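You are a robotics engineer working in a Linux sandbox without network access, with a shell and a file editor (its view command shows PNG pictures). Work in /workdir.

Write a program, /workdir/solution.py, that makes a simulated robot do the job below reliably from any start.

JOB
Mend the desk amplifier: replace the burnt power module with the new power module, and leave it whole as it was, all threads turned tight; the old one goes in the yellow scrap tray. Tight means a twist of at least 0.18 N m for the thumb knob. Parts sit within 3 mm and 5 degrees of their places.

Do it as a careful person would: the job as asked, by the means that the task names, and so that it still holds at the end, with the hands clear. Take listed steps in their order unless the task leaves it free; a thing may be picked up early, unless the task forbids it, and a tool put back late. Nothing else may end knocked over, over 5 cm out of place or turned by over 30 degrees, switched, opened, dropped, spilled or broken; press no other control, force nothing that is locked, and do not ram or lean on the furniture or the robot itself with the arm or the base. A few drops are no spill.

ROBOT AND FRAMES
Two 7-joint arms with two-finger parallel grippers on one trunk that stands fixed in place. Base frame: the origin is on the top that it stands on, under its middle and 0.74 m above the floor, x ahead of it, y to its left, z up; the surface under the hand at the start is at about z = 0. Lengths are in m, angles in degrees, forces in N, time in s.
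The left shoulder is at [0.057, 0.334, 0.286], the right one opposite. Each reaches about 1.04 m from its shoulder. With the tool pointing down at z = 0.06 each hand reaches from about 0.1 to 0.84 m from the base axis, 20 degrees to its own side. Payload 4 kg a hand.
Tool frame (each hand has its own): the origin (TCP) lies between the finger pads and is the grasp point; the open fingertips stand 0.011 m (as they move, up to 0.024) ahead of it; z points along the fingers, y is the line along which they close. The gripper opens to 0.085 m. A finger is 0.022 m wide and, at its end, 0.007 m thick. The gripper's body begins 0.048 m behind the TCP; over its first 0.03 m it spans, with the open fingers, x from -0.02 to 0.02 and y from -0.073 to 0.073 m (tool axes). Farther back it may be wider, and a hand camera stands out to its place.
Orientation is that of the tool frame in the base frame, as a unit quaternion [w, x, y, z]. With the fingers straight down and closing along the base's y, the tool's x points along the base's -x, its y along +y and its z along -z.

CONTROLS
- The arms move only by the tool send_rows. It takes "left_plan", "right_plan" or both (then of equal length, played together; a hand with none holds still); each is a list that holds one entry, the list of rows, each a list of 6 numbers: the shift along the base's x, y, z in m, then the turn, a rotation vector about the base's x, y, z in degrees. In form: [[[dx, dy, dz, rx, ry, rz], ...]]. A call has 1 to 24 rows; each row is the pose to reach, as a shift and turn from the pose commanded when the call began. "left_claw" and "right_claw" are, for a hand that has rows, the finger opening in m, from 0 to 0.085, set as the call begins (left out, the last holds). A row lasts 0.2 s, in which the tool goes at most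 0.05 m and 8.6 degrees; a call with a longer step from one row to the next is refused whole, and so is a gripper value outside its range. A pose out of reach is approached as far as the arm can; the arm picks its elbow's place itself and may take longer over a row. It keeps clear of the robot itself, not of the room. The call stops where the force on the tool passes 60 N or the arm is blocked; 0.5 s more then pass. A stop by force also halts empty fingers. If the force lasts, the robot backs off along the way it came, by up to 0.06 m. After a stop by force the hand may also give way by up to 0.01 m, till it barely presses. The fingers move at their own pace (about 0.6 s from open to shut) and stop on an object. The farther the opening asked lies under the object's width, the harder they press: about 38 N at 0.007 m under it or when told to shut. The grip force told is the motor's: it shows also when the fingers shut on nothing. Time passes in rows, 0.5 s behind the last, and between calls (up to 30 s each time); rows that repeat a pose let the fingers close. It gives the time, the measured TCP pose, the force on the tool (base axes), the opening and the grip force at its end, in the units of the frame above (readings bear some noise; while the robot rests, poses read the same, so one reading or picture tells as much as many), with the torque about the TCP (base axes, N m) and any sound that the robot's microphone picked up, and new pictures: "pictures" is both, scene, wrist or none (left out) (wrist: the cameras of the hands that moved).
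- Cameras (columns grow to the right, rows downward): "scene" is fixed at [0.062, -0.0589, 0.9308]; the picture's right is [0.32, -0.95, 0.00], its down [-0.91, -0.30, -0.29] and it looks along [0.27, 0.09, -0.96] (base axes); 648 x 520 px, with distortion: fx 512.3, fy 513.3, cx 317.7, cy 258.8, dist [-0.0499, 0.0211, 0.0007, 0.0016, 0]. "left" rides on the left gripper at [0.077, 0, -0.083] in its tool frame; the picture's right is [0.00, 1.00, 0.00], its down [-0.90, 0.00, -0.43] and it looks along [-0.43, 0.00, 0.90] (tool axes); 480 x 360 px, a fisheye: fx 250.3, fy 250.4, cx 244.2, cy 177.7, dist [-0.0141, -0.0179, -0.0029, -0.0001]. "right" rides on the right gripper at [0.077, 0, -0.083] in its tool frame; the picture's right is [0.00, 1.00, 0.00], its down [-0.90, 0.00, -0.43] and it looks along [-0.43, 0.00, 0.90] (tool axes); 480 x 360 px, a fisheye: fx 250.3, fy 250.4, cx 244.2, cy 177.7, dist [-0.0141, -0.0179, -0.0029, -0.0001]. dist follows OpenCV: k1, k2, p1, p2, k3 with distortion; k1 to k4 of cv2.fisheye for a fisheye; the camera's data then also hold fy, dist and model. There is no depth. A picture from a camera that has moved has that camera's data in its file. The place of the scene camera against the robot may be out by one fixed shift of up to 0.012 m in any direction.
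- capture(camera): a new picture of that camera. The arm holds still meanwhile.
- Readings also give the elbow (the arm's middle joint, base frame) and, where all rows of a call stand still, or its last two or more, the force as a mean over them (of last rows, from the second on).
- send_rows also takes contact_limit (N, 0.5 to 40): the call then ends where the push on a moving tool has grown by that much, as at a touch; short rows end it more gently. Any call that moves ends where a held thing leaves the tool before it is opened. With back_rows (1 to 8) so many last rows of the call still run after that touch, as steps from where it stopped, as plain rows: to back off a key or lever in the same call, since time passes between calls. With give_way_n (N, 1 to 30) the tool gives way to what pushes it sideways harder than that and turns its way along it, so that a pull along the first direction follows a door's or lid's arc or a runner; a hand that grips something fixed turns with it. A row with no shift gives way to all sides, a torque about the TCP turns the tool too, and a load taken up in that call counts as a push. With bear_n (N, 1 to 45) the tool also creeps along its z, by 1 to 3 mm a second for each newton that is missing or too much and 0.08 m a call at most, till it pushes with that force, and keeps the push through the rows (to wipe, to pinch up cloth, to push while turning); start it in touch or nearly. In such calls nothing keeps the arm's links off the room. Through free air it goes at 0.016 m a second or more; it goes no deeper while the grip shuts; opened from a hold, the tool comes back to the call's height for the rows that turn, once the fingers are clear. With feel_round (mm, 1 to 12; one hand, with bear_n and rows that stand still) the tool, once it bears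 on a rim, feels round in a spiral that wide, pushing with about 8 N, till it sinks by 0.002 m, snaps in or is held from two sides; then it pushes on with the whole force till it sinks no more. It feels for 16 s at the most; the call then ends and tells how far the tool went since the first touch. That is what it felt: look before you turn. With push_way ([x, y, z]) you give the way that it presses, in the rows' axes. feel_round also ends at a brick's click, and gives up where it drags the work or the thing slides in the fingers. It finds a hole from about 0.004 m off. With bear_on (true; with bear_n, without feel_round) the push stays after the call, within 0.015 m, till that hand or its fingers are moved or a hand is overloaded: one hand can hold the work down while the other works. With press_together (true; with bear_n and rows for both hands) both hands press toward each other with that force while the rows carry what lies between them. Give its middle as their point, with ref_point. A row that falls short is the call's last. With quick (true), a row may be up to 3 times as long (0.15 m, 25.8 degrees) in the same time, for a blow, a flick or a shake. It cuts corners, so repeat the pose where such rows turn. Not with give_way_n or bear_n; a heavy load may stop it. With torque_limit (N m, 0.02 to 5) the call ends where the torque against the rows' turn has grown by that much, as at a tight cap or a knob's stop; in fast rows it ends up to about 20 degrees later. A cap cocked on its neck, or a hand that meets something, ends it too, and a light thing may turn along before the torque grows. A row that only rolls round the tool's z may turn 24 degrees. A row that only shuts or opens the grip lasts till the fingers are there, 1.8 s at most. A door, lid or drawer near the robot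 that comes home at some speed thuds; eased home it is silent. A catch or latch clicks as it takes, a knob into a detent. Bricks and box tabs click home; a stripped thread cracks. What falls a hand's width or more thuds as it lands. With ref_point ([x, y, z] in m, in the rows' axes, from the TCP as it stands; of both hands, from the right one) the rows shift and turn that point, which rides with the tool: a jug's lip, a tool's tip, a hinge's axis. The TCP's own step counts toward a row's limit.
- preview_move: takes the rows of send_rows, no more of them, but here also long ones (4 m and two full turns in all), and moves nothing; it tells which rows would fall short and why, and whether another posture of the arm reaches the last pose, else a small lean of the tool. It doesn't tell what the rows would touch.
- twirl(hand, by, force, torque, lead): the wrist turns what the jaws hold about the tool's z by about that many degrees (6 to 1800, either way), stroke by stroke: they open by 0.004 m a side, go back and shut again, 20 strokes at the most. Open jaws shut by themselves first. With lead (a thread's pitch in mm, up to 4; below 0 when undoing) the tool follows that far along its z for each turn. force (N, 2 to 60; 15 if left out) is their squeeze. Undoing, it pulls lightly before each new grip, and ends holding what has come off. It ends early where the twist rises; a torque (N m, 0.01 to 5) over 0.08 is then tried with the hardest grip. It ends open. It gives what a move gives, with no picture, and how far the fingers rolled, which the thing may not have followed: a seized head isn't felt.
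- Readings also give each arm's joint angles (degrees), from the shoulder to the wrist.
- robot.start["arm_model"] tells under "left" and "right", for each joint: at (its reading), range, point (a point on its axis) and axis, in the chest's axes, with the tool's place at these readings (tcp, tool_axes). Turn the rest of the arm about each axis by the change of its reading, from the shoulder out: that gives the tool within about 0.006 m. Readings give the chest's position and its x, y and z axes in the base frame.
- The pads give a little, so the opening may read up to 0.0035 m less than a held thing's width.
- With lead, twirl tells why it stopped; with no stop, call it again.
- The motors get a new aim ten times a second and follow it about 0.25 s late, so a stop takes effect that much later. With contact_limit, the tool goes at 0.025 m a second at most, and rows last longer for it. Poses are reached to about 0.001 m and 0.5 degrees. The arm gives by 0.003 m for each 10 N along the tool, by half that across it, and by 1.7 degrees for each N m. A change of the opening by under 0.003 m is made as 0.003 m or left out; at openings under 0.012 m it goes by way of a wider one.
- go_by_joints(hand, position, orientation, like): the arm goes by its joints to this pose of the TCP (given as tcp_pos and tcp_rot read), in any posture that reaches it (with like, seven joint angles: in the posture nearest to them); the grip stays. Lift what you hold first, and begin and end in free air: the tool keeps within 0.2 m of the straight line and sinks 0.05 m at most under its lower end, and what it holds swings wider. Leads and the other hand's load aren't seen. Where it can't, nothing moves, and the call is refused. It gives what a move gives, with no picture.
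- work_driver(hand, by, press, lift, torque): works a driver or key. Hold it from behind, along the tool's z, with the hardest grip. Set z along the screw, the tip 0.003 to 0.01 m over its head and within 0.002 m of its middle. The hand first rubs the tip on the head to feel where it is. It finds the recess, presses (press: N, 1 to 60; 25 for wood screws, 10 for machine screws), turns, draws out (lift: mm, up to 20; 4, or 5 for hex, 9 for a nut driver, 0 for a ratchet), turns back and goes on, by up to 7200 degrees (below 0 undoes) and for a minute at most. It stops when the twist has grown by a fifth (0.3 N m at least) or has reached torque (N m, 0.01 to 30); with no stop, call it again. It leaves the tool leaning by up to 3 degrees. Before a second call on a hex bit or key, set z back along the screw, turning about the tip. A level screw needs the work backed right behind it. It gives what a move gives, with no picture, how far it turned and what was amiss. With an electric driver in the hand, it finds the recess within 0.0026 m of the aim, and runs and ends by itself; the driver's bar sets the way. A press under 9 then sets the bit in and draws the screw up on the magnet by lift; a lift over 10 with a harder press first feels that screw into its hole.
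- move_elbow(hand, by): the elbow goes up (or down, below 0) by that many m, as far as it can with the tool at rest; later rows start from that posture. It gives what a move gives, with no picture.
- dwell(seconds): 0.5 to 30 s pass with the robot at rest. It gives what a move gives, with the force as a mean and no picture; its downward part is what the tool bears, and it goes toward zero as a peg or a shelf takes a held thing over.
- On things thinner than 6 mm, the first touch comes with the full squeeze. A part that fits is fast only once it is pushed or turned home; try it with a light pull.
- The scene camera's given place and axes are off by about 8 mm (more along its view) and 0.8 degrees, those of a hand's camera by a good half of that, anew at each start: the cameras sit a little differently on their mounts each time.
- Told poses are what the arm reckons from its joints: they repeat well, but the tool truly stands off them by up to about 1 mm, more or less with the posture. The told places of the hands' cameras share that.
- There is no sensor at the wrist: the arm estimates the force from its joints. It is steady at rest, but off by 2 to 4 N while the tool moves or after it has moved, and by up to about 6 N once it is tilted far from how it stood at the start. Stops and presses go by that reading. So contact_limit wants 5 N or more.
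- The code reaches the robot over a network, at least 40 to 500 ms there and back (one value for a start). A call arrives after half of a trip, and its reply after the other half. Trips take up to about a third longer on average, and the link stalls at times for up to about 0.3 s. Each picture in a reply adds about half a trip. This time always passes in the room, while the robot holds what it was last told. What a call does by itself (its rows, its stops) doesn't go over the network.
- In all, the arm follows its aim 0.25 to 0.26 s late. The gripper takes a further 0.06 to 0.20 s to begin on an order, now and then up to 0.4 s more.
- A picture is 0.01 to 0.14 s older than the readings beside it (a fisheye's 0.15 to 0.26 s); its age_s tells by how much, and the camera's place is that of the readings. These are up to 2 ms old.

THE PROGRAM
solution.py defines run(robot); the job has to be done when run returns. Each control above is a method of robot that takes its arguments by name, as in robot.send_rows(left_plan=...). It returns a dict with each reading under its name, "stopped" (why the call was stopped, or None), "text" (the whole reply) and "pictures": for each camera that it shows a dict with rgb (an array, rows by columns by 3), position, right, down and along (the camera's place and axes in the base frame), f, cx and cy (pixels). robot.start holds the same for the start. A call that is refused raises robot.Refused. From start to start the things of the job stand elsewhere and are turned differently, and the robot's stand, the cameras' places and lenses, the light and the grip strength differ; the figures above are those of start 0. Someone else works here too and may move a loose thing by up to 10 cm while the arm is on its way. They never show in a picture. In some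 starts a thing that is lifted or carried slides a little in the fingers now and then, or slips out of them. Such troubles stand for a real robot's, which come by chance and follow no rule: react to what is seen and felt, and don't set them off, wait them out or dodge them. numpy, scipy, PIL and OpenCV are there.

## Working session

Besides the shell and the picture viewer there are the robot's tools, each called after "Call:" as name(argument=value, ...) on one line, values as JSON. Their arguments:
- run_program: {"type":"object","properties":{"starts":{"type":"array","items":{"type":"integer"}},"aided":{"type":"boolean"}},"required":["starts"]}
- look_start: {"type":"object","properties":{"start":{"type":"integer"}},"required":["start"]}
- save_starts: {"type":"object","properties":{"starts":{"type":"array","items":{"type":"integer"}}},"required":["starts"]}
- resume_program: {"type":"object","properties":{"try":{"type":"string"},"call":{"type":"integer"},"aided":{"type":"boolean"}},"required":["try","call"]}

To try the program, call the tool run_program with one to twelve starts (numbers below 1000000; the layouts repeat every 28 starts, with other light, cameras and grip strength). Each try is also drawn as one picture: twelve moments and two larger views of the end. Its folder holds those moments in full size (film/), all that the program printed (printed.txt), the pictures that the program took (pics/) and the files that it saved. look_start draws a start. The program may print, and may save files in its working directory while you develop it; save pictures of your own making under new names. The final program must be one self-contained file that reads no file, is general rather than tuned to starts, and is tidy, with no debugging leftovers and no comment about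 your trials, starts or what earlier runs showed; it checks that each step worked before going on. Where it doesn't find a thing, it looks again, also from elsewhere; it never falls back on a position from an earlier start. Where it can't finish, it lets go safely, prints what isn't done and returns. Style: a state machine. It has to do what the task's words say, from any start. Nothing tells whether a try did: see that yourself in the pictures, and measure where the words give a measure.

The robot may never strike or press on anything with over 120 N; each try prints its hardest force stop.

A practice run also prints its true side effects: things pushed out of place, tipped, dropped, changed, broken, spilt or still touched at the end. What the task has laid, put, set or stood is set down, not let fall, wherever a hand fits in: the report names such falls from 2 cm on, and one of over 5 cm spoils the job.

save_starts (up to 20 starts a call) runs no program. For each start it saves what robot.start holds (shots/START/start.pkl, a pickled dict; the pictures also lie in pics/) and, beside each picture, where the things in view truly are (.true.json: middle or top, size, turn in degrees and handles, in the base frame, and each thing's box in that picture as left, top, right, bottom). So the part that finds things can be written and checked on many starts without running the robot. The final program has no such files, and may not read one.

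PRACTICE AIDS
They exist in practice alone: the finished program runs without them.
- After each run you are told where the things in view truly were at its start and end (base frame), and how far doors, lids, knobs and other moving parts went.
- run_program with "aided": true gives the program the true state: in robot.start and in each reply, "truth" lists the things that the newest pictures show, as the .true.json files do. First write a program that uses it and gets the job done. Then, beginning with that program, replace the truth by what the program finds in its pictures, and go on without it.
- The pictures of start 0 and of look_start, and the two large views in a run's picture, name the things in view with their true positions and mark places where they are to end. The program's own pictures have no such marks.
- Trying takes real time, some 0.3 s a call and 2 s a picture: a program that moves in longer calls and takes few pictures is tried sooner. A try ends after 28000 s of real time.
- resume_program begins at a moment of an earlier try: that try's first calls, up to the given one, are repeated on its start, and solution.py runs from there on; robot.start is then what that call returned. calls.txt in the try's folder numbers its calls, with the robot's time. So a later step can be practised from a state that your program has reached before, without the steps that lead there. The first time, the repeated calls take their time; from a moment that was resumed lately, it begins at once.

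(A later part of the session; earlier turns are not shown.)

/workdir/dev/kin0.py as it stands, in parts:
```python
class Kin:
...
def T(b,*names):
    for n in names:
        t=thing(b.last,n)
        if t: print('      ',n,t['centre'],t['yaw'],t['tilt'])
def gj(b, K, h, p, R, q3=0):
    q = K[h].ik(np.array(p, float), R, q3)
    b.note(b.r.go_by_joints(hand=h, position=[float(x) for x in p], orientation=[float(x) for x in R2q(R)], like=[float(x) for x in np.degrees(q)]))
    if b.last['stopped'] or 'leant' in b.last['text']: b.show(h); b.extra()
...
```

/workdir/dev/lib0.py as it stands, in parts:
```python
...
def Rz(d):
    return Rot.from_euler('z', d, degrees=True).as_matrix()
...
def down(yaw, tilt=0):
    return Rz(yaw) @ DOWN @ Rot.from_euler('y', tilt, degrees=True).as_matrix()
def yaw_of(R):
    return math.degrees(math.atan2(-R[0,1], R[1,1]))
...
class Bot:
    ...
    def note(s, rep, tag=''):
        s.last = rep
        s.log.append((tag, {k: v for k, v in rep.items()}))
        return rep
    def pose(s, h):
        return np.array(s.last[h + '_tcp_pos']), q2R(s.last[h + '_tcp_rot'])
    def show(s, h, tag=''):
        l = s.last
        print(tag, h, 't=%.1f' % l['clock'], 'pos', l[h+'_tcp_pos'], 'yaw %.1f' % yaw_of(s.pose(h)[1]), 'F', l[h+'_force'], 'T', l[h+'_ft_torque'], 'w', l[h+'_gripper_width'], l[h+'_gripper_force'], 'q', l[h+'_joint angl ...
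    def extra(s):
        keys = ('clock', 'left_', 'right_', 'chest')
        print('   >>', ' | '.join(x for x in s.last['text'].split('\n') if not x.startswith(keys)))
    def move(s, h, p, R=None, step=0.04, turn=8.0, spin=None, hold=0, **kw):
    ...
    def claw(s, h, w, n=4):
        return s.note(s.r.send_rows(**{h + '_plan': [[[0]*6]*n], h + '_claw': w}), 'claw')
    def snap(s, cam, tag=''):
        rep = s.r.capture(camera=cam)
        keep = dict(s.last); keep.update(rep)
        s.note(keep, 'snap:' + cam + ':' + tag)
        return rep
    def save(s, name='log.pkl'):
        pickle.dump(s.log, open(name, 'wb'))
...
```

Call:
resume_program(try="runs/009_start0", call=171, aided=true)

```text
start 0: the program ran to its end; ended at 591 s after 75 calls; force stops 0; side effects: amp module is still touched; picture: runs/010_start0/film.png
truly, at the start (base frame, m): amplifier case middle [0.247, 0.004, 0.04], turned -78.0 degrees; amplifier lid middle [0.247, 0.004, 0.055], turned -78.0 degrees; new power module middle [0.21, -0.174, 0.018], turned -38.0 degrees; thumb knob middle [0.247, 0.004, 0.075], turned -78.0 degrees; scrap tray top [0.25, 0.195, 0.004], turned -90.0 degrees; lid middle [0.42, 0.47, 0.23], turned -70.0 degrees; leaflet middle [0.534, 0.03, 0.133], turned -70.0 degrees; water bottle middle [0.42, 0.47, 0.127], turned -70.0 degrees; parts bin middle [0.62, 0.5, 0.083], turned -90.0 degrees; yellow scrap tray middle [0.25, 0.195, 0.012], turned -90.0 degrees; mug middle [0.28, 0.48, 0.068], turned -120.0 degrees; yellow mini breadboard middle [0.685, 0.53, 0.028], turned -78.0 degrees
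truly, at the end (base frame, m): amplifier case middle [0.247, 0.004, 0.04], turned -78.0 degrees; amplifier lid middle [0.37, 0.32, 0.013], turned -168.0 degrees; new power module middle [0.256, -0.035, 0.025], turned -78.0 degrees; thumb knob middle [0.33, -0.2, 0.007], turned -93.0 degrees; burnt power module middle [0.254, 0.196, 0.022], turned -78.0 degrees; yellow scrap tray middle [0.25, 0.195, 0.012], turned -90.0 degrees; leaflet middle [0.534, 0.03, 0.133], turned -70.0 degrees
84 N | stops so far: 2 | stopped in row 15 (left hand): the force on the tool changed by as much as was asked; the commanded pose now lies on the row's line, as far along as the tool got
       new power module [0.256, -0.036, 0.026] -78.0 0
       amplifier case [0.247, 0.004, 0.04] -78.0 0
 left t=585.3 pos [0.252, -0.0366, 0.0539] yaw -77.9 F [0.9, 1.2, 2.2] T [-0.18, 0.15, 0.03] w 0.0258 36.5 q [69.5, 35.6, 10.4, 112.2, -11.1, 33.1, -153.8] stop stopped in row 6 (left hand): the force on the tool changed by as much as was asked; the commanded pose now lies on the row's line, as far along as the tool got
   >> left joints allow a turn about the tool's z of: [360.0, -60.0] | hardest press of base, trunk or arm so far: 84 N | stops so far: 2 | stopped in row 6 (left hand): the force on the tool changed by as much as was asked; the commanded pose now lies on the row's line, as far along as the tool got
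       new power module [0.256, -0.036, 0.026] -78.0 0
       amplifier case [0.247, 0.004, 0.04] -78.0 0
 left t=588.0 pos [0.2522, -0.0369, 0.0539] yaw -77.9 F [1.0, -0.5, 1.3] T [0.01, 0.12, 0.03] w 0.0258 35.8 q [69.7, 35.8, 10.6, 111.9, -11.1, 33.6, -153.9] stop stopped in row 9 (left hand): the force on the tool changed by as much as was asked; the commanded pose now lies on the row's line, as far along as the tool got
   >> left joints allow a turn about the tool's z of: [360.0, -60.0] | hardest press of base, trunk or arm so far: 84 N | stops so far: 2 | stopped in row 9 (left hand): the force on the tool changed by as much as was asked; the commanded pose now lies on the row's line, as far along as the tool got
       new power module [0.256, -0.036, 0.026] -78.0 0
       amplifier case [0.247, 0.004, 0.04] -78.0 0
 left t=590.8 pos [0.2521, -0.0367, 0.0525] yaw -77.9 F [-0.3, -1.1, -2.0] T [-0.11, -0.13, 0.02] w 0.0258 35.8 q [69.7, 35.8, 10.6, 112.2, -11.3, 33.0, -153.5] stop stopped in row 9 (left hand): the force on the tool changed by as much as was asked; the commanded pose now lies on the row's line, as far along as the tool got
   >> left joints allow a turn about the tool's z of: [360.0, -60.0] | heard: snap | hardest press of base, trunk or arm so far: 84 N | stops so far: 2 | stopped in row 9 (left hand): the force on the tool changed by as much as was asked; the commanded pose now lies on the row's line, as far along as the tool got
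       new power module [0.256, -0.035, 0.025] -78.0 0
       amplifier case [0.247, 0.004, 0.04] -78.0 0
```

```bash
cd /workdir; head -17 runs/010_start0/printed.txt | cut -c1-200; python3 - <<'E'
import pickle,cv2,numpy as np
L=pickle.load(open('runs/008_start0/log.pkl','rb'))+pickle.load(open('runs/009_start0/log.pkl','rb'))
S=[(t,r) for t,r in L if t.startswith('snap:left')]
print([(i,t) for i,(t,r) in enumerate(S)])
def im(i,s=1.35): return cv2.resize(S[i][1]['pictures']['left']['rgb'][:,:,::-1],None,fx=s,fy=s,interpolation=cv2.INTER_CUBIC)
cv2.imwrite('tmp/m.png',np.vstack([np.hstack([im(i) for i in r]) for r in ((1,9,10),(13,14,15),(18,20,23))]))
L=pickle.load(open('runs/010_start0/log.pkl','rb'))
print([k for k in L[-2][1].keys()], L[-2][1].get('heard'))
E
```

```text
(3, 0, 0) [43.  -4.2 65.9] [43.2 -4.  60.6] [ 1.  -0.5  0.9] True []
(2, 0, 0) [41.9 -4.3 65.8] [42.6 -4.  60.7] [-1.2  1.3  2.4] True []
(1, 0, 0) [40.8 -4.4 65.3] [40.8 -3.7 59. ] [ 0.2 -1.1  0.2] True []
(0, 0, 0) [40.  -3.4 66.3] [39.9 -3.8 53.8] [0.7 0.7 3.5] True []
(-1, 0, 0) [38.4 -3.9 65.8] [38.4 -3.9 60.4] [0.4 0.2 1.3] True []
(-2, 0, 0) [38.  -4.2 65.9] [38.  -3.8 60.7] [-1.2 -1.5  1.4] True []
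(-3, 0, 0) [36.1 -3.6 66.4] [36.7 -4.5 60.6] [-0.2 -1.5  2.4] True []
(0, 3, 0) [40.  -2.  65.9] [40.6 -1.5 60.4] [-0.3  0.1  2.6] True []
(0, 2, 0) [40.  -1.9 65.9] [40.5 -1.8 60.5] [0.7 0.1 4.2] True []
(0, 1, 0) [40.  -3.  65.7] [40.1 -3.  53.9] [ 0.9 -0.1  2.8] True []
(0, -1, 0) [40.  -5.2 66.7] [40.2 -4.8 60.6] [-0.   0.8  1.4] True []
(0, -2, 0) [39.2 -6.2 65.5] [39.5 -5.6 60.6] [0.  1.1 2.6] True []
(0, -3, 0) [40.3 -6.6 66.7] [39.7 -7.1 60.6] [0.4 1.7 1.6] True []
(0, 0, 3) [39.8 -3.7 65. ] [40.4 -3.5 59.9] [-0.3 -0.   3.1] True []
(0, 0, -3) [39.8 -3.9 65.3] [40.2 -3.8 60.6] [ 0.4 -1.4  1.5] True []
(0, 0, 6) [39.3 -3.6 65.6] [40.1 -4.4 60.7] [-0.2 -0.5  1.6] True []
       new power module [0.256, -0.035, 0.038] -78.0 0
[(0, 'snap:left:lidhand'), (1, 'snap:left:lid'), (2, 'snap:left:case'), (3, 'snap:left:case'), (4, 'snap:left:case'), (5, 'snap:left:case'), (6, 'snap:left:case'), (7, 'snap:left:case'), (8, 'snap:left:case'), (9, 'snap:left:case'), (10, 'snap:left:case'), (11, 'snap:left:case'), (12, 'snap:left:module'), (13, 'snap:left:module'), (14, 'snap:left:module'), (15, 'snap:left:module'), (16, 'snap:left:module'), (17, 'snap:left:module'), (18, 'snap:left:module'), (19, 'snap:left:module'), (20, 'snap:left:module'), (21, 'snap:left:modhand'), (22, 'snap:left:modhand'), (23, 'snap:left:modhand')]
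['stopped', 'text', 'clock', 'left_tcp_pos', 'left_tcp_rot', 'left_force', 'left_ft_torque', 'left_gripper_width', 'left_gripper_force', 'left_joint angles', 'left_elbow', 'right_tcp_pos', 'right_tcp_rot', 'right_force', 'right_ft_torque', 'right_gripper_width', 'right_gripper_force', 'right_joint angles', 'right_elbow', "left joints allow a turn about the tool's z of", 'chest position', 'chest axes', 'heard', 'hardest press of base, trunk or arm so far', 'stops so far', 'stopped in row 9 (left hand)', 'truth', 'pictures'] snap
```

View /workdir/tmp/m.png

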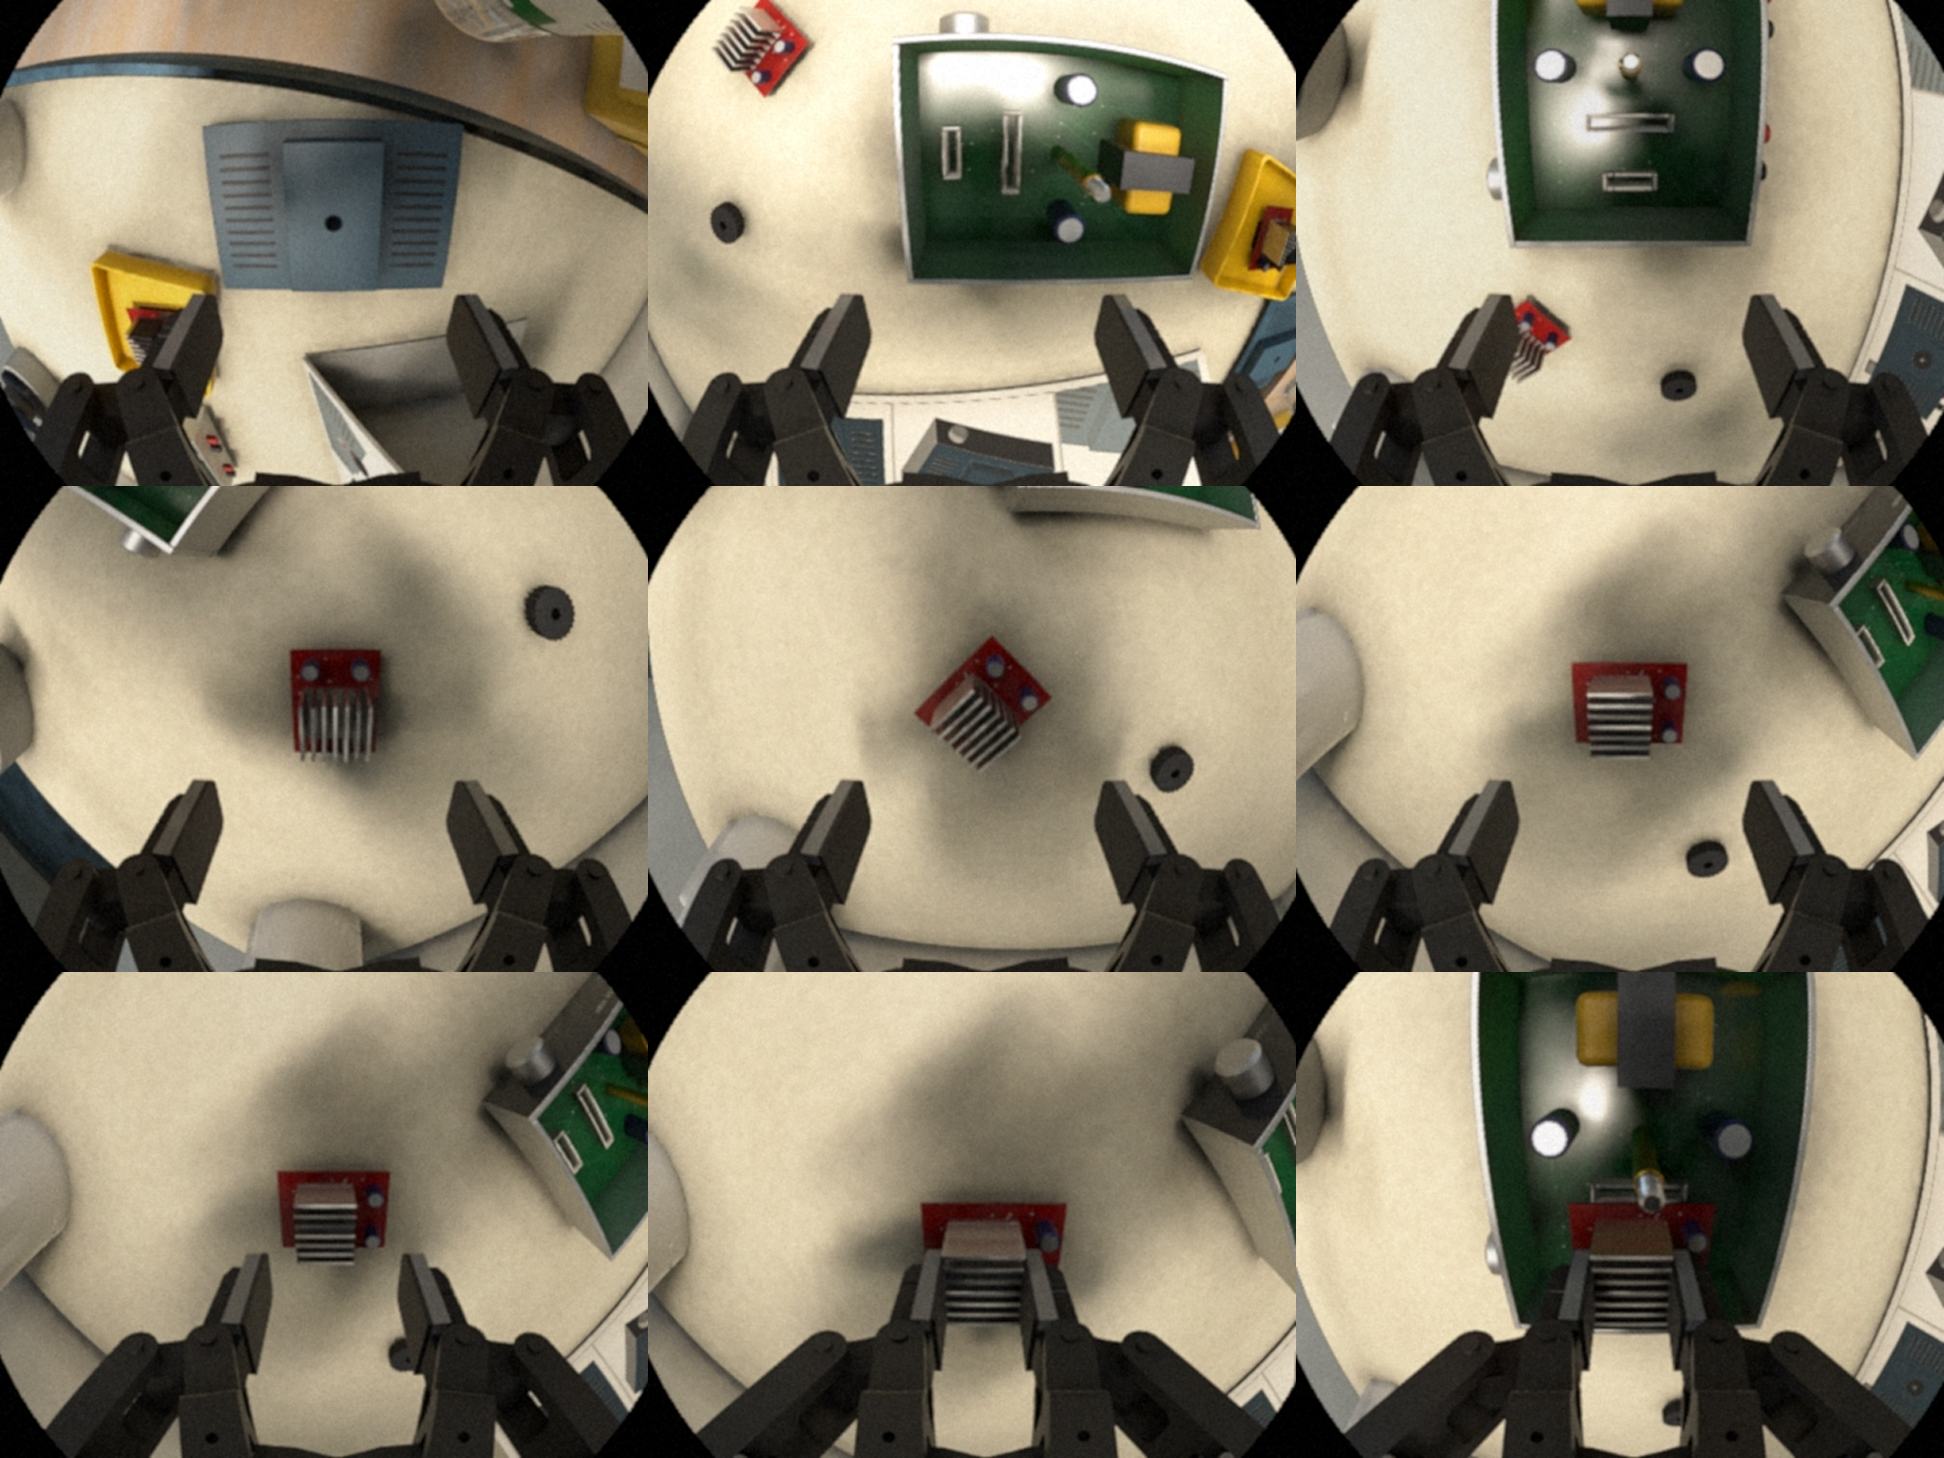

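```bash
cd /workdir; tail -2 runs/010_start0/calls.txt; cat > dev/e1.py <<'E'
def run(robot):
    b = Bot(robot)
    st = pickle.load(open('/workdir/shots/0/start.pkl','rb'))
    K = {h: Kin(st, h) for h in ('left','right')}
    try:
        b.note(robot.dwell(seconds=0.5))
        h='left'
        c=np.array([0.247,0.0037,0]); A=Rz(-78)
        b.claw(h,0.046); p,R=b.pose(h); b.move(h,p+[0,0,0.06],R); b.snap(h,'seated')
        gj(b,K,h,[0.25,0,0.2],down(-168))
        gj(b,K,h,[0.37,0.32,0.3],down(102)); b.show(h)
        b.move(h,[0.37,0.32,0.1],down(102),claw=0.075); b.snap(h,'lid')
        b.move(h,[0.37,0.32,0.036],down(102),step=0.02); b.snap(h,'lid'); b.show(h)
        b.claw(h,0.03); b.show(h); b.snap(h,'lid')
        b.move(h,[0.37,0.32,0.3],down(102)); b.snap(h,'lidhand'); T(b,'amplifier lid'); b.show(h)
        gj(b,K,h,c+[0,0,0.2],down(-168)); b.snap(h,'lidhand')
        b.move(h,c+[0,0,0.125],down(-168)); b.snap(h,'lidhand'); T(b,'amplifier lid'); b.show(h)
        for dx,dy,dw in [(0,0,0),(4,0,0),(3,0,0),(2,0,0),(1,0,0),(-1,0,0),(-2,0,0),(-3,0,0),(0,3,0),(0,2,0),(0,1,0),(0,-1,0),(0,-2,0),(0,-3,0),(0,0,1),(0,0,-1),(0,0,2),(0,0,-2),(0,0,3)]:
            p=c+A@[dx/1000,dy/1000,0.0]
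            b.move(h,p+[0,0,0.12],down(-168+dw),step=0.01,hold=1)
            b.move(h,p+[0,0,0.12],down(-168+dw),step=0.01,hold=1)
            l0=A.T@(b.pose(h)[0]-c)*1000
            b.move(h,p+[0,0,0.074],down(-168+dw),step=0.002,contact_limit=6)
            l=A.T@(b.pose(h)[0]-c)*1000
            print((dx,dy,dw),l0.round(1),l.round(1),round(yaw_of(b.pose(h)[1]),1),(A.T@b.last[h+'_force']).round(1),bool(b.last['stopped']),b.last.get('heard'))
            q,R=b.pose(h); b.move(h,[q[0],q[1],0.12],R,step=0.01)
        b.snap(h); T(b,'amplifier lid','amplifier case')
    finally:
        b.save()
E
cat dev/lib0.py dev/kin0.py dev/e1.py > solution.py
```

```text
245 590.8 s send_rows
246 590.9 s capture
```

Call:
resume_program(try="runs/010_start0", call=245, aided=true)

```text
start 0: the program ran to its end; ended at 749 s after 95 calls; force stops 0; side effects: amp lid is still touched; picture: runs/011_start0/film.png
truly, at the start (base frame, m): amplifier case middle [0.247, 0.004, 0.04], turned -78.0 degrees; amplifier lid middle [0.247, 0.004, 0.055], turned -78.0 degrees; new power module middle [0.21, -0.174, 0.018], turned -38.0 degrees; thumb knob middle [0.247, 0.004, 0.075], turned -78.0 degrees; scrap tray top [0.25, 0.195, 0.004], turned -90.0 degrees; lid middle [0.42, 0.47, 0.23], turned -70.0 degrees; leaflet middle [0.534, 0.03, 0.133], turned -70.0 degrees; water bottle middle [0.42, 0.47, 0.127], turned -70.0 degrees; parts bin middle [0.62, 0.5, 0.083], turned -90.0 degrees; yellow scrap tray middle [0.25, 0.195, 0.012], turned -90.0 degrees; mug middle [0.28, 0.48, 0.068], turned -120.0 degrees; yellow mini breadboard middle [0.685, 0.53, 0.028], turned -78.0 degrees
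truly, at the end (base frame, m): amplifier case middle [0.247, 0.004, 0.04], turned -78.0 degrees; amplifier lid middle [0.247, 0.004, 0.092], turned -75.0 degrees; thumb knob middle [0.33, -0.2, 0.007], turned -93.0 degrees; burnt power module middle [0.254, 0.196, 0.022], turned -78.0 degrees; scrap tray top [0.25, 0.195, 0.004], turned -90.0 degrees; yellow scrap tray middle [0.25, 0.195, 0.012], turned -90.0 degrees; leaflet middle [0.534, 0.03, 0.133], turned -70.0 degrees
truly, parts that move: top desk drawer slides from 0 (shut) to 360 (open) mm: 0 at the start, 0 to 0 on the way, 0 at the end
-0.9, 2.4] T [0.22, -0.11, -0.11] w 0.0748 0.0 q [3.6, 31.1, 3.0, 131.7, -5.9, 17.5, 82.3] stop None
 left t=611.6 pos [0.3697, 0.3203, 0.0367] yaw 102.3 F [-1.3, -0.4, 0.7] T [0.15, -0.22, -0.17] w 0.052 38.1 q [3.3, 31.0, 2.8, 131.7, -5.9, 17.5, 82.5] stop None
       amplifier lid [0.37, 0.319, 0.272] -168.0 1
 left t=613.6 pos [0.3701, 0.3196, 0.2997] yaw 101.7 F [0.7, 0.6, -0.4] T [-0.11, 0.01, 0.0] w 0.052 37.5 q [9.1, 1.3, 7.5, 106.7, -0.1, 72.0, 76.7] stop None
       amplifier lid [0.247, 0.004, 0.097] -78.0 0
 left t=623.1 pos [0.2468, 0.0039, 0.125] yaw -167.7 F [-0.4, 0.9, -0.3] T [-0.18, -0.08, 0.04] w 0.052 37.6 q [60.0, 23.6, 0.0, 115.4, 0.0, 40.8, -72.3] stop None
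(0, 0, 0) [ -0.5   0.4 119.7] [ 0.1  0.2 83. ] -168.1 [0.5 1.6 2.1] True None
(4, 0, 0) [  3.9  -0.  120.4] [3.300e+00 1.000e-01 1.127e+02] -167.6 [0.9 0.3 0.4] True None
(3, 0, 0) [  2.9   0.2 120.3] [ 2.200e+00 -1.000e-01  1.018e+02] -168.2 [-0.8 -2.2  2. ] True None
(2, 0, 0) [  2.3   0.  120. ] [  2.1  -0.7 101.7] -168.2 [-0.7  0.8  1.9] True None
(1, 0, 0) [  0.9   0.3 120.4] [ 0.7 -0.1 83.7] -168.1 [-0.7  0.7  2.4] True None
(-1, 0, 0) [ -0.9  -0.4 119.7] [-0.4 -0.4 82.8] -168.1 [1.7 0.4 4.4] True None
(-2, 0, 0) [ -2.4  -0.2 119.9] [ -1.8   0.5 101.8] -168.0 [ 0.5 -0.1  2.8] True None
(-3, 0, 0) [-3.000e+00  1.000e-01  1.196e+02] [-3.700e+00  1.000e-01  1.138e+02] -168.0 [ 0.1 -1.6  1.4] True None
(0, 3, 0) [1.000e-01 3.800e+00 1.204e+02] [ -0.2   2.2 101.7] -168.1 [ 1.  -0.8  1.5] True None
(0, 2, 0) [  0.4   2.4 119.8] [ -0.3   1.8 101.7] -168.1 [ 2.  -0.7  2.9] True None
(0, 1, 0) [  0.3   1.1 120. ] [-0.2  0.6 82.9] -167.9 [-1.7 -1.5  4.1] True None
(0, -1, 0) [  0.2  -1.7 120.2] [-1.000e-01 -1.700e+00  1.017e+02] -167.9 [ 0.3 -0.7  2.1] True None
(0, -2, 0) [ 1.000e-01 -1.600e+00  1.197e+02] [ -0.   -1.6 103.2] -167.8 [ 2.4  2.6 -0.8] True None
(0, -3, 0) [  0.6  -2.2 119.6] [-1.000e-01 -1.800e+00  1.018e+02] -168.4 [ 0.  -0.3  2.3] True None
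(0, 0, 1) [-1.000e-01  3.000e-01  1.199e+02] [ 0.6 -0.  88.3] -166.6 [-1.2  1.1  1.2] True None
(0, 0, -1) [  0.   -0.3 119.8] [ 0.2  0.4 86. ] -168.3 [ 0.3 -0.3  1. ] True None
(0, 0, 2) [ -0.2  -0.5 119.9] [ 0.  -0.4 89.5] -166.1 [-0.8  0.6  2.1] True None
(0, 0, -2) [1.000e-01 4.000e-01 1.196e+02] [-0.1 -0.6 89.8] -170.2 [-0.3 -2.  -0.2] True None
(0, 0, 3) [  0.6  -0.5 120.4] [ 0.5 -0.5 89.8] -164.7 [-1.  -1.6  3. ] True None
       amplifier lid [0.247, 0.004, 0.092] -75.0 0
       amplifier case [0.247, 0.004, 0.04] -78.0 0
```

```bash
cd /workdir; tail -2 runs/011_start0/calls.txt; cat > dev/e1.py <<'E'
np.set_printoptions(suppress=True)
def run(robot):
    b = Bot(robot)
    try:
        b.note(robot.dwell(seconds=0.5))
        h='left'
        c=np.array([0.247,0.0037,0]); A=Rz(-78)
        def rep(tag):
            l=A.T@(b.pose(h)[0]-c)*1000; R=b.pose(h)[1]
            print(tag,'t',b.last['clock'],l.round(1),round(yaw_of(R),1),'tilt',round(math.degrees(math.acos(min(1,-R[2,2]))),1),(A.T@b.last[h+'_force']).round(1),b.last[h+'_ft_torque'],(b.last['stopped'] or '')[:150],b.last.get('heard'), [k+':'+str(v) for k,v in b.last.items() if 'feel' in k or 'felt' in k or 'went' in k])
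        def start(dx,dy,dw):
            q,R=b.pose(h); b.move(h,[q[0],q[1],0.12],R,step=0.01)
            p=c+A@[dx/1000,dy/1000,0.0]
            b.move(h,p+[0,0,0.12],down(-168+dw),step=0.01,hold=1)
            b.move(h,p+[0,0,0.074],down(-168+dw),step=0.002,contact_limit=6); rep('touch %s'%((dx,dy,dw),))
            return p
        p=start(0,0,0)
        for lim in (8,12,16):
            b.move(h,p+[0,0,0.072],down(-168),step=0.001,contact_limit=lim); rep('lim %d'%lim); b.snap(h); T(b,'amplifier lid')
        for off in ((2.5,0,0),(0,-2.5,0),(0,0,2),(4,1,1.5)):
            p=start(*off)
            for i in range(3):
                b.note(robot.send_rows(left_plan=[[[0]*6]*4],bear_n=12,feel_round=4)); rep('  feel'); 
                if i==0: b.extra()
                if b.pose(h)[0][2]<0.08: break
            b.snap(h); T(b,'amplifier lid','amplifier case')
    finally:
        b.save()
E
cat dev/lib0.py dev/kin0.py dev/e1.py > solution.py
```

```text
339 749.0 s send_rows
340 749.0 s capture
```

Call:
resume_program(try="runs/011_start0", call=339, aided=true)

```text
start 0: the program ran to its end; ended at 846 s after 33 calls; force stops 0; side effects: amp lid is still touched; picture: runs/012_start0/film.png
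truly, at the start (base frame, m): amplifier case middle [0.247, 0.004, 0.04], turned -78.0 degrees; amplifier lid middle [0.247, 0.004, 0.055], turned -78.0 degrees; new power module middle [0.21, -0.174, 0.018], turned -38.0 degrees; thumb knob middle [0.247, 0.004, 0.075], turned -78.0 degrees; scrap tray top [0.25, 0.195, 0.004], turned -90.0 degrees; lid middle [0.42, 0.47, 0.23], turned -70.0 degrees; leaflet middle [0.534, 0.03, 0.133], turned -70.0 degrees; water bottle middle [0.42, 0.47, 0.127], turned -70.0 degrees; parts bin middle [0.62, 0.5, 0.083], turned -90.0 degrees; yellow scrap tray middle [0.25, 0.195, 0.012], turned -90.0 degrees; mug middle [0.28, 0.48, 0.068], turned -120.0 degrees; yellow mini breadboard middle [0.685, 0.53, 0.028], turned -78.0 degrees
truly, at the end (base frame, m): amplifier case middle [0.243, 0.004, 0.04], turned -78.0 degrees; amplifier lid middle [0.243, 0.004, 0.055], turned -78.0 degrees; thumb knob middle [0.33, -0.2, 0.007], turned -93.0 degrees; burnt power module middle [0.254, 0.196, 0.022], turned -78.0 degrees; scrap tray top [0.25, 0.195, 0.004], turned -90.0 degrees; yellow scrap tray middle [0.25, 0.195, 0.012], turned -90.0 degrees; leaflet middle [0.534, 0.03, 0.133], turned -70.0 degrees
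truly, parts that move: kitchen scale tare button slides from 0 (shut) to 2 (open) mm: -0 at the start, -0 to -0 on the way, -0 at the end; top desk drawer slides from 0 (shut) to 360 (open) mm: 0 at the start, 0 to 0 on the way, 0 at the end
96.7] -165.7 tilt 0.1 [-0.4 -0.6  3.2] [0.1, -0.03, -0.16] stopped in row 14 (left hand): the force on the tool changed by as much as was asked; the commanded pose now lies on the row's line, as far along as t None []
  feel t 817.9 [-2.4 -1.1 82. ] -167.3 tilt 1.0 [-0.4  1.1 -2.1] [-0.14, 0.16, -0.21] stopped in row 4 (left hand): it sank and bears again, or is held from two sides; the commanded pose is now the measured one None ['the left tool went since the first touch:[-0.001, 0.002, -0.0145]']
   >> left joints allow a turn about the tool's z of: [310.0, -160.0] | the left tool went since the first touch: [-0.001, 0.002, -0.0145] | hardest press of base, trunk or arm so far: 84 N | stops so far: 2 | stopped in row 4 (left hand): it sank and bears again, or is held from two sides; the commanded pose is now the measured one
  feel t 828.4 [-0.4 -3.8 76.4] -168.2 tilt 0.3 [ 0.1 -0.4  2. ] [-0.08, -0.13, -0.06] stopped in row 4 (left hand): it sank and bears again, or is held from two sides; the commanded pose is now the measured one None ['the left tool went since the first touch:[-0.0029, -0.0019, -0.003]']
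       amplifier lid [0.243, 0.004, 0.055] -78.0 0
       amplifier case [0.243, 0.004, 0.04] -78.0 0
touch (4, 1, 1.5) t 833.4 [  4.1   1.6 107.4] -166.6 tilt 0.0 [0.2 0.3 3.1] [-0.01, 0.07, 0.11] stopped in row 9 (left hand): the force on the tool changed by as much as was asked; the commanded pose now lies on the row's line, as far along as th None []
  feel t 839.3 [-0.4 -1.3 95.3] -166.6 tilt 0.7 [-1.5 -1.3  1.7] [-0.2, -0.08, 0.08] stopped in row 4 (left hand): it sank and bears again, or is held from two sides; the commanded pose is now the measured one None ['the left tool went since the first touch:[-0.0034, 0.0042, -0.0121]']
   >> left joints allow a turn about the tool's z of: [310.0, -160.0] | the left tool went since the first touch: [-0.0034, 0.0042, -0.0121] | hardest press of base, trunk or arm so far: 84 N | stops so far: 2 | stopped in row 4 (left hand): it sank and bears again, or is held from two sides; the commanded pose is now the measured one
  feel t 845.9 [-0.6 -3.6 76.1] -168.3 tilt 0.0 [-1.1 -0.3  2.1] [-0.3, -0.23, -0.06] stopped in row 4 (left hand): it sank and bears again, or is held from two sides; the commanded pose is now the measured one None ['the left tool went since the first touch:[-0.0024, -0.0002, -0.0192]']
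       amplifier lid [0.243, 0.004, 0.055] -78.0 0
       amplifier case [0.243, 0.004, 0.04] -78.0 0
```

```bash
cd /workdir; cat runs/012_start0/printed.txt | cut -c1-420
```

```text
touch (0, 0, 0) t 755.9 [-0.1  0.1 81.8] -168.1 tilt 0.2 [-0.6 -1.4 -0.3] [-0.17, -0.14, -0.04] stopped in row 21 (left hand): the force on the tool changed by as much as was asked; the commanded pose now lies on the row's line, as far along as t None []
lim 8 t 757.2 [ 0.   0.2 81.8] -168.0 tilt 0.2 [1.2 1.2 0.6] [-0.08, 0.27, -0.04] stopped in row 4 (left hand): the force on the tool changed by as much as was asked; the commanded pose now lies on the row's line, as far along as th None []
       amplifier lid [0.248, 0.004, 0.055] -78.0 0
lim 12 t 759.1 [ 0.5  0.3 81.7] -168.0 tilt 0.3 [ 0.1 -1.4  5.5] [0.29, 0.19, -0.17] stopped in row 6 (left hand): the force on the tool changed by as much as was asked; the commanded pose now lies on the row's line, as far along as th None []
       amplifier lid [0.248, 0.004, 0.055] -78.0 0
lim 16 t 761.6 [ 0.3  0.3 81.6] -168.0 tilt 0.3 [0.5 0.4 1.6] [0.09, 0.18, -0.11] stopped in row 9 (left hand): the force on the tool changed by as much as was asked; the commanded pose now lies on the row's line, as far along as th None []
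       amplifier lid [0.248, 0.004, 0.055] -78.0 0
touch (2.5, 0, 0) t 765.9 [  2.3   0.3 110.4] -168.0 tilt 0.3 [-1.9 -0.2 -0.5] [-0.24, -0.06, -0.02] stopped in row 7 (left hand): the force on the tool changed by as much as was asked; the commanded pose now lies on the row's line, as far along as th None []
  feel t 773.7 [ 0.   0.6 81.3] -168.1 tilt 0.1 [ 1.3 -0.1  3.8] [0.07, 0.18, 0.04] stopped in row 4 (left hand): it sank and bears again, or is held from two sides; the commanded pose is now the measured one None ['the left tool went since the first touch:[-0.0007, 0.0024, -0.0193]']
   >> left joints allow a turn about the tool's z of: [310.0, -160.0] | the left tool went since the first touch: [-0.0007, 0.0024, -0.0193] | hardest press of base, trunk or arm so far: 84 N | stops so far: 2 | stopped in row 4 (left hand): it sank and bears again, or is held from two sides; the commanded pose is now the measured one
  feel t 790.8 [-1.9 -0.3 77.9] -168.3 tilt 0.4 [-1.   0.6  8.3] [0.46, 0.14, 0.04]  None ['the left tool went since the first touch:[-0.0013, 0.0016, -0.0034]']
       amplifier lid [0.246, 0.006, 0.055] -78.0 0
       amplifier case [0.246, 0.006, 0.04] -78.0 0
touch (0, -2.5, 0) t 795.3 [ -0.2  -2.4 111.9] -168.2 tilt 0.2 [ 1.  -0.   0.4] [0.08, 0.05, 0.0] stopped in row 6 (left hand): the force on the tool changed by as much as was asked; the commanded pose now lies on the row's line, as far along as th None []
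  feel t 805.3 [-2.5 -1.  77.6] -168.2 tilt 0.3 [0.6 1.1 4.3] [-0.2, 0.05, 0.13] stopped in row 4 (left hand): it sank and bears again, or is held from two sides; the commanded pose is now the measured one None ['the left tool went since the first touch:[0.001, 0.0025, -0.0192]']
   >> left joints allow a turn about the tool's z of: [310.0, -160.0] | the left tool went since the first touch: [0.001, 0.0025, -0.0192] | hardest press of base, trunk or arm so far: 84 N | stops so far: 2 | stopped in row 4 (left hand): it sank and bears again, or is held from two sides; the commanded pose is now the measured one
       amplifier lid [0.246, 0.006, 0.055] -78.0 0
       amplifier case [0.246, 0.006, 0.04] -78.0 0
touch (0, 0, 2) t 811.3 [-0.2 -0.5 96.7] -165.7 tilt 0.1 [-0.4 -0.6  3.2] [0.1, -0.03, -0.16] stopped in row 14 (left hand): the force on the tool changed by as much as was asked; the commanded pose now lies on the row's line, as far along as t None []
  feel t 817.9 [-2.4 -1.1 82. ] -167.3 tilt 1.0 [-0.4  1.1 -2.1] [-0.14, 0.16, -0.21] stopped in row 4 (left hand): it sank and bears again, or is held from two sides; the commanded pose is now the measured one None ['the left tool went since the first touch:[-0.001, 0.002, -0.0145]']
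   >> left joints allow a turn about the tool's z of: [310.0, -160.0] | the left tool went since the first touch: [-0.001, 0.002, -0.0145] | hardest press of base, trunk or arm so far: 84 N | stops so far: 2 | stopped in row 4 (left hand): it sank and bears again, or is held from two sides; the commanded pose is now the measured one
  feel t 828.4 [-0.4 -3.8 76.4] -168.2 tilt 0.3 [ 0.1 -0.4  2. ] [-0.08, -0.13, -0.06] stopped in row 4 (left hand): it sank and bears again, or is held from two sides; the commanded pose is now the measured one None ['the left tool went since the first touch:[-0.0029, -0.0019, -0.003]']
       amplifier lid [0.243, 0.004, 0.055] -78.0 0
       amplifier case [0.243, 0.004, 0.04] -78.0 0
touch (4, 1, 1.5) t 833.4 [  4.1   1.6 107.4] -166.6 tilt 0.0 [0.2 0.3 3.1] [-0.01, 0.07, 0.11] stopped in row 9 (left hand): the force on the tool changed by as much as was asked; the commanded pose now lies on the row's line, as far along as th None []
  feel t 839.3 [-0.4 -1.3 95.3] -166.6 tilt 0.7 [-1.5 -1.3  1.7] [-0.2, -0.08, 0.08] stopped in row 4 (left hand): it sank and bears again, or is held from two sides; the commanded pose is now the measured one None ['the left tool went since the first touch:[-0.0034, 0.0042, -0.0121]']
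   >> left joints allow a turn about the tool's z of: [310.0, -160.0] | the left tool went since the first touch: [-0.0034, 0.0042, -0.0121] | hardest press of base, trunk or arm so far: 84 N | stops so far: 2 | stopped in row 4 (left hand): it sank and bears again, or is held from two sides; the commanded pose is now the measured one
  feel t 845.9 [-0.6 -3.6 76.1] -168.3 tilt 0.0 [-1.1 -0.3  2.1] [-0.3, -0.23, -0.06] stopped in row 4 (left hand): it sank and bears again, or is held from two sides; the commanded pose is now the measured one None ['the left tool went since the first touch:[-0.0024, -0.0002, -0.0192]']
       amplifier lid [0.243, 0.004, 0.055] -78.0 0
       amplifier case [0.243, 0.004, 0.04] -78.0 0
```

```bash
cd /workdir; tail -2 runs/012_start0/calls.txt; cat > dev/e1.py <<'E'
np.set_printoptions(suppress=True)
def run(robot):
    b = Bot(robot)
    st = pickle.load(open('/workdir/shots/0/start.pkl','rb'))
    K = {h: Kin(st, h) for h in ('left','right')}
    try:
        b.note(robot.dwell(seconds=0.5))
        h='left'
        c=np.array([0.243,0.004,0]); A=np.eye(3)
        def rep(tag):
            l=A.T@(b.pose(h)[0]-c)*1000; R=b.pose(h)[1]
            print(tag,'t',b.last['clock'],l.round(1),round(yaw_of(R),1),(A.T@b.last[h+'_force']).round(1),b.last[h+'_ft_torque'],b.last[h+'_gripper_width'],(b.last['stopped'] or '')[:100],b.last.get('heard'))
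        b.claw(h,0.075); p,R=b.pose(h); b.move(h,p+[0,0,0.05],R); b.snap(h,'closed')
        for yaw in (-123,-168,147,102):
            R=down(yaw); gj(b,K,h,c+[0,0,0.125]-0.02*R[:,0],R); b.snap(h,'closed')
        gj(b,K,h,[0.33,-0.2,0.12],down(102)); b.snap(h,'knob')
        b.move(h,[0.33,-0.2,0.06],down(102),claw=0.05); b.snap(h,'knob')
        b.move(h,[0.33,-0.2,0.0245],down(102),step=0.01); b.snap(h,'knob')
        b.claw(h,0.015); b.snap(h,'knob'); b.show(h)
        b.move(h,[0.33,-0.2,0.13],down(102),step=0.02); b.snap(h,'knobhand'); T(b,'thumb knob'); b.show(h)
        gj(b,K,h,c+[0,0,0.13],down(102)); b.snap(h,'knobhand'); T(b,'thumb knob'); b.show(h)
        for dx,dy in [(0,0),(4,0),(3,0),(2,0),(1,0),(-1,0),(-2,0),(-3,0),(0,3),(0,2),(0,1),(0,-1),(0,-2),(0,-3),(0,0)]:
            q,R=b.pose(h); b.move(h,[q[0],q[1],0.11],R,step=0.01)
            p=c+A@[dx/1000,dy/1000,0.0]
            b.move(h,p+[0,0,0.11],down(102),step=0.01,hold=1)
            b.move(h,p+[0,0,0.09],down(102),step=0.001,contact_limit=6); rep(str((dx,dy)))
        b.snap(h,'on'); T(b,'thumb knob','amplifier case')
    finally:
        b.save()
E
cat dev/lib0.py dev/kin0.py dev/e1.py > solution.py
```

```text
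371 845.9 s send_rows
372 846.0 s capture
```

Call:
resume_program(try="runs/012_start0", call=371, aided=true)

```text
start 0: the program ran to its end; ended at 977 s after 70 calls; force stops 0; side effects: amp lid is still touched; picture: runs/013_start0/film.png
truly, at the start (base frame, m): amplifier case middle [0.247, 0.004, 0.04], turned -78.0 degrees; amplifier lid middle [0.247, 0.004, 0.055], turned -78.0 degrees; new power module middle [0.21, -0.174, 0.018], turned -38.0 degrees; thumb knob middle [0.247, 0.004, 0.075], turned -78.0 degrees; scrap tray top [0.25, 0.195, 0.004], turned -90.0 degrees; lid middle [0.42, 0.47, 0.23], turned -70.0 degrees; leaflet middle [0.534, 0.03, 0.133], turned -70.0 degrees; water bottle middle [0.42, 0.47, 0.127], turned -70.0 degrees; parts bin middle [0.62, 0.5, 0.083], turned -90.0 degrees; yellow scrap tray middle [0.25, 0.195, 0.012], turned -90.0 degrees; mug middle [0.28, 0.48, 0.068], turned -120.0 degrees; yellow mini breadboard middle [0.685, 0.53, 0.028], turned -78.0 degrees
truly, at the end (base frame, m): amplifier case middle [0.243, 0.004, 0.04], turned -78.0 degrees; amplifier lid middle [0.244, 0.004, 0.055], turned -78.0 degrees; thumb knob middle [0.426, -0.215, 0.007], turned -93.0 degrees; burnt power module middle [0.254, 0.196, 0.022], turned -78.0 degrees; scrap tray top [0.25, 0.195, 0.004], turned -90.0 degrees; yellow scrap tray middle [0.25, 0.195, 0.012], turned -90.0 degrees; leaflet middle [0.534, 0.03, 0.133], turned -70.0 degrees
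 101.8 [1.2 0.5 2.5] [-0.03, 0.24, 0.02] 0.0153 stopped in row 20 (left hand): the force on the tool changed by as much as was asked; the commanded  None
(2, 0) t 902.7 [ 2.1 -0.1 92.3] 102.3 [-0.5 -0.6  1.8] [-0.01, -0.08, -0.05] 0.0153 stopped in row 20 (left hand): the force on the tool changed by as much as was asked; the commanded  None
(1, 0) t 909.3 [ 0.9  0.2 92.4] 102.3 [-1.5  1.8  2.4] [-0.3, -0.26, -0.04] 0.0153 stopped in row 20 (left hand): the force on the tool changed by as much as was asked; the commanded  None
(-1, 0) t 916.2 [-0.6 -0.1 92.2] 101.8 [1.6 0.8 2.6] [-0.18, 0.2, 0.1] 0.0153 stopped in row 20 (left hand): the force on the tool changed by as much as was asked; the commanded  None
(-2, 0) t 923.0 [-1.9  0.2 92.2] 101.8 [-0.2 -0.6  1.7] [0.11, 0.06, -0.11] 0.0153 stopped in row 21 (left hand): the force on the tool changed by as much as was asked; the commanded  None
(-3, 0) t 929.9 [-3.7 -0.1 92.3] 101.8 [ 0.  -0.6  1.1] [0.03, 0.05, -0.12] 0.0153 stopped in row 21 (left hand): the force on the tool changed by as much as was asked; the commanded  None
(0, 3) t 936.6 [ 0.   3.4 92.2] 102.2 [0.4 0.2 3.4] [-0.12, 0.16, -0.03] 0.0153 stopped in row 21 (left hand): the force on the tool changed by as much as was asked; the commanded  None
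(0, 2) t 943.5 [-0.2  2.2 92. ] 101.8 [-0.8 -1.1  1.7] [0.25, -0.2, 0.01] 0.0153 stopped in row 21 (left hand): the force on the tool changed by as much as was asked; the commanded  None
(0, 1) t 950.2 [ 0.3  1.  92. ] 102.2 [1.  0.3 2. ] [-0.15, 0.17, 0.0] 0.0153 stopped in row 21 (left hand): the force on the tool changed by as much as was asked; the commanded  None
(0, -1) t 957.0 [ 0.1 -1.3 92.2] 102.2 [-0.4  0.   1.1] [0.02, -0.12, 0.0] 0.0153 stopped in row 20 (left hand): the force on the tool changed by as much as was asked; the commanded  None
(0, -2) t 963.7 [ 0.  -2.3 92.3] 101.8 [0.4 0.1 3.2] [-0.04, 0.01, 0.01] 0.0153 stopped in row 20 (left hand): the force on the tool changed by as much as was asked; the commanded  None
(0, -3) t 970.4 [ 0.1 -2.7 92.3] 102.1 [0.1 1.5 3. ] [-0.26, 0.0, -0.03] 0.0153 stopped in row 20 (left hand): the force on the tool changed by as much as was asked; the commanded  None
(0, 0) t 977.1 [ 0.  -0.2 92.2] 102.1 [ 0.5 -0.3  1.3] [0.05, 0.02, -0.07] 0.0153 stopped in row 20 (left hand): the force on the tool changed by as much as was asked; the commanded  None
       thumb knob [0.426, -0.215, 0.007] -93.0 0
       amplifier case [0.243, 0.004, 0.04] -78.0 0
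```

```bash
cd /workdir; head -9 runs/013_start0/printed.txt | cut -c1-130; tail -2 runs/013_start0/calls.txt
```

```text
 left t=870.1 pos [0.3306, -0.1992, 0.0243] yaw 102.2 F [0.2, -1.7, -0.1] T [0.19, 0.0, -0.02] w 0.0153 0.0 q [61.5, 55.4, -2.1, 7
       thumb knob [0.426, -0.215, 0.007] -93.0 0
 left t=872.1 pos [0.3299, -0.2001, 0.1305] yaw 102.2 F [-0.3, 1.9, 0.7] T [-0.33, -0.04, -0.06] w 0.0153 0.0 q [62.4, 47.1, -1.0,
       thumb knob [0.426, -0.215, 0.007] -93.0 0
 left t=875.1 pos [0.2426, 0.0038, 0.1305] yaw 102.2 F [2.6, -1.4, 0.2] T [0.1, 0.37, -0.18] w 0.0153 0.1 q [59.4, 22.7, -1.5, 115
(0, 0) t 882.0 [ 0.3  0.4 92.3] 102.2 [-0.6  1.1  4.7] [-0.11, -0.1, 0.01] 0.0153  None
(4, 0) t 889.0 [ 4.   0.3 92.4] 101.8 [-0.1  0.   0.7] [0.03, -0.07, 0.02] 0.0153 stopped in row 21 (left hand): the force on the 
(3, 0) t 896.0 [ 3.   0.4 92.1] 101.8 [1.2 0.5 2.5] [-0.03, 0.24, 0.02] 0.0153 stopped in row 20 (left hand): the force on the too
(2, 0) t 902.7 [ 2.1 -0.1 92.3] 102.3 [-0.5 -0.6  1.8] [-0.01, -0.08, -0.05] 0.0153 stopped in row 20 (left hand): the force on th
440 977.1 s send_rows
441 977.2 s capture
```

```bash
cd /workdir; python3 - <<'E'
import pickle
for t,r in pickle.load(open('runs/013_start0/log.pkl','rb'))[:22]:
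    k=[x['centre'] for x in r.get('truth',[]) if x['name']=='thumb knob']
    print(t,r['clock'],r['left_tcp_pos'],k)
s=open('dev/e1.py').read()
s=s.replace("""        b.claw(h,0.075); p,R=b.pose(h); b.move(h,p+[0,0,0.05],R); b.snap(h,'closed')
        for yaw in (-123,-168,147,102):
            R=down(yaw); gj(b,K,h,c+[0,0,0.125]-0.02*R[:,0],R); b.snap(h,'closed')
""","        b.claw(h,0.05); b.move(h,c+[0,0,0.14],down(102))\n").replace("0.33,-0.2,","0.426,-0.215,")
open('dev/e1.py','w').write(s)
E
cat dev/lib0.py dev/kin0.py dev/e1.py > solution.py
```

```text
 847.0 [0.2434, 0.0034, 0.0761] [[0.33, -0.2, 0.007]]
claw 848.7 [0.2434, 0.0034, 0.0761] [[0.33, -0.2, 0.007]]
move 849.7 [0.2434, 0.0033, 0.1266] [[0.33, -0.2, 0.007]]
snap:left:closed 849.7 [0.2434, 0.0033, 0.1266] [[0.33, -0.2, 0.007]]
 853.1 [0.2319, -0.013, 0.125] [[0.33, -0.2, 0.007]]
snap:left:closed 853.1 [0.2319, -0.013, 0.125] [[0.33, -0.2, 0.007]]
 856.2 [0.2239, -0.0003, 0.1251] [[0.33, -0.2, 0.007]]
snap:left:closed 856.2 [0.2239, -0.0003, 0.1251] [[0.33, -0.2, 0.007]]
 859.4 [0.2258, 0.0152, 0.1246] [[0.33, -0.2, 0.007]]
snap:left:closed 859.4 [0.2258, 0.0152, 0.1246] [[0.33, -0.2, 0.007]]
 862.6 [0.2393, 0.0234, 0.1248] [[0.33, -0.2, 0.007]]
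snap:left:closed 862.6 [0.2393, 0.0234, 0.1248] [[0.33, -0.2, 0.007]]
 865.7 [0.3299, -0.2001, 0.1195] [[0.33, -0.2, 0.007]]
snap:left:knob 865.7 [0.3299, -0.2001, 0.1195] [[0.33, -0.2, 0.007]]
move 866.8 [0.3299, -0.2005, 0.0604] [[0.383, -0.208, 0.007]]
snap:left:knob 866.8 [0.3299, -0.2005, 0.0604] [[0.394, -0.21, 0.007]]
move 868.2 [0.3305, -0.1994, 0.0238] [[0.426, -0.215, 0.007]]
snap:left:knob 868.2 [0.3305, -0.1994, 0.0238] [[0.426, -0.215, 0.007]]
claw 870.1 [0.3306, -0.1992, 0.0243] [[0.426, -0.215, 0.007]]
snap:left:knob 870.1 [0.3306, -0.1992, 0.0243] [[0.426, -0.215, 0.007]]
move 872.1 [0.3299, -0.2001, 0.1305] [[0.426, -0.215, 0.007]]
snap:left:knobhand 872.1 [0.3299, -0.2001, 0.1305] [[0.426, -0.215, 0.007]]
```

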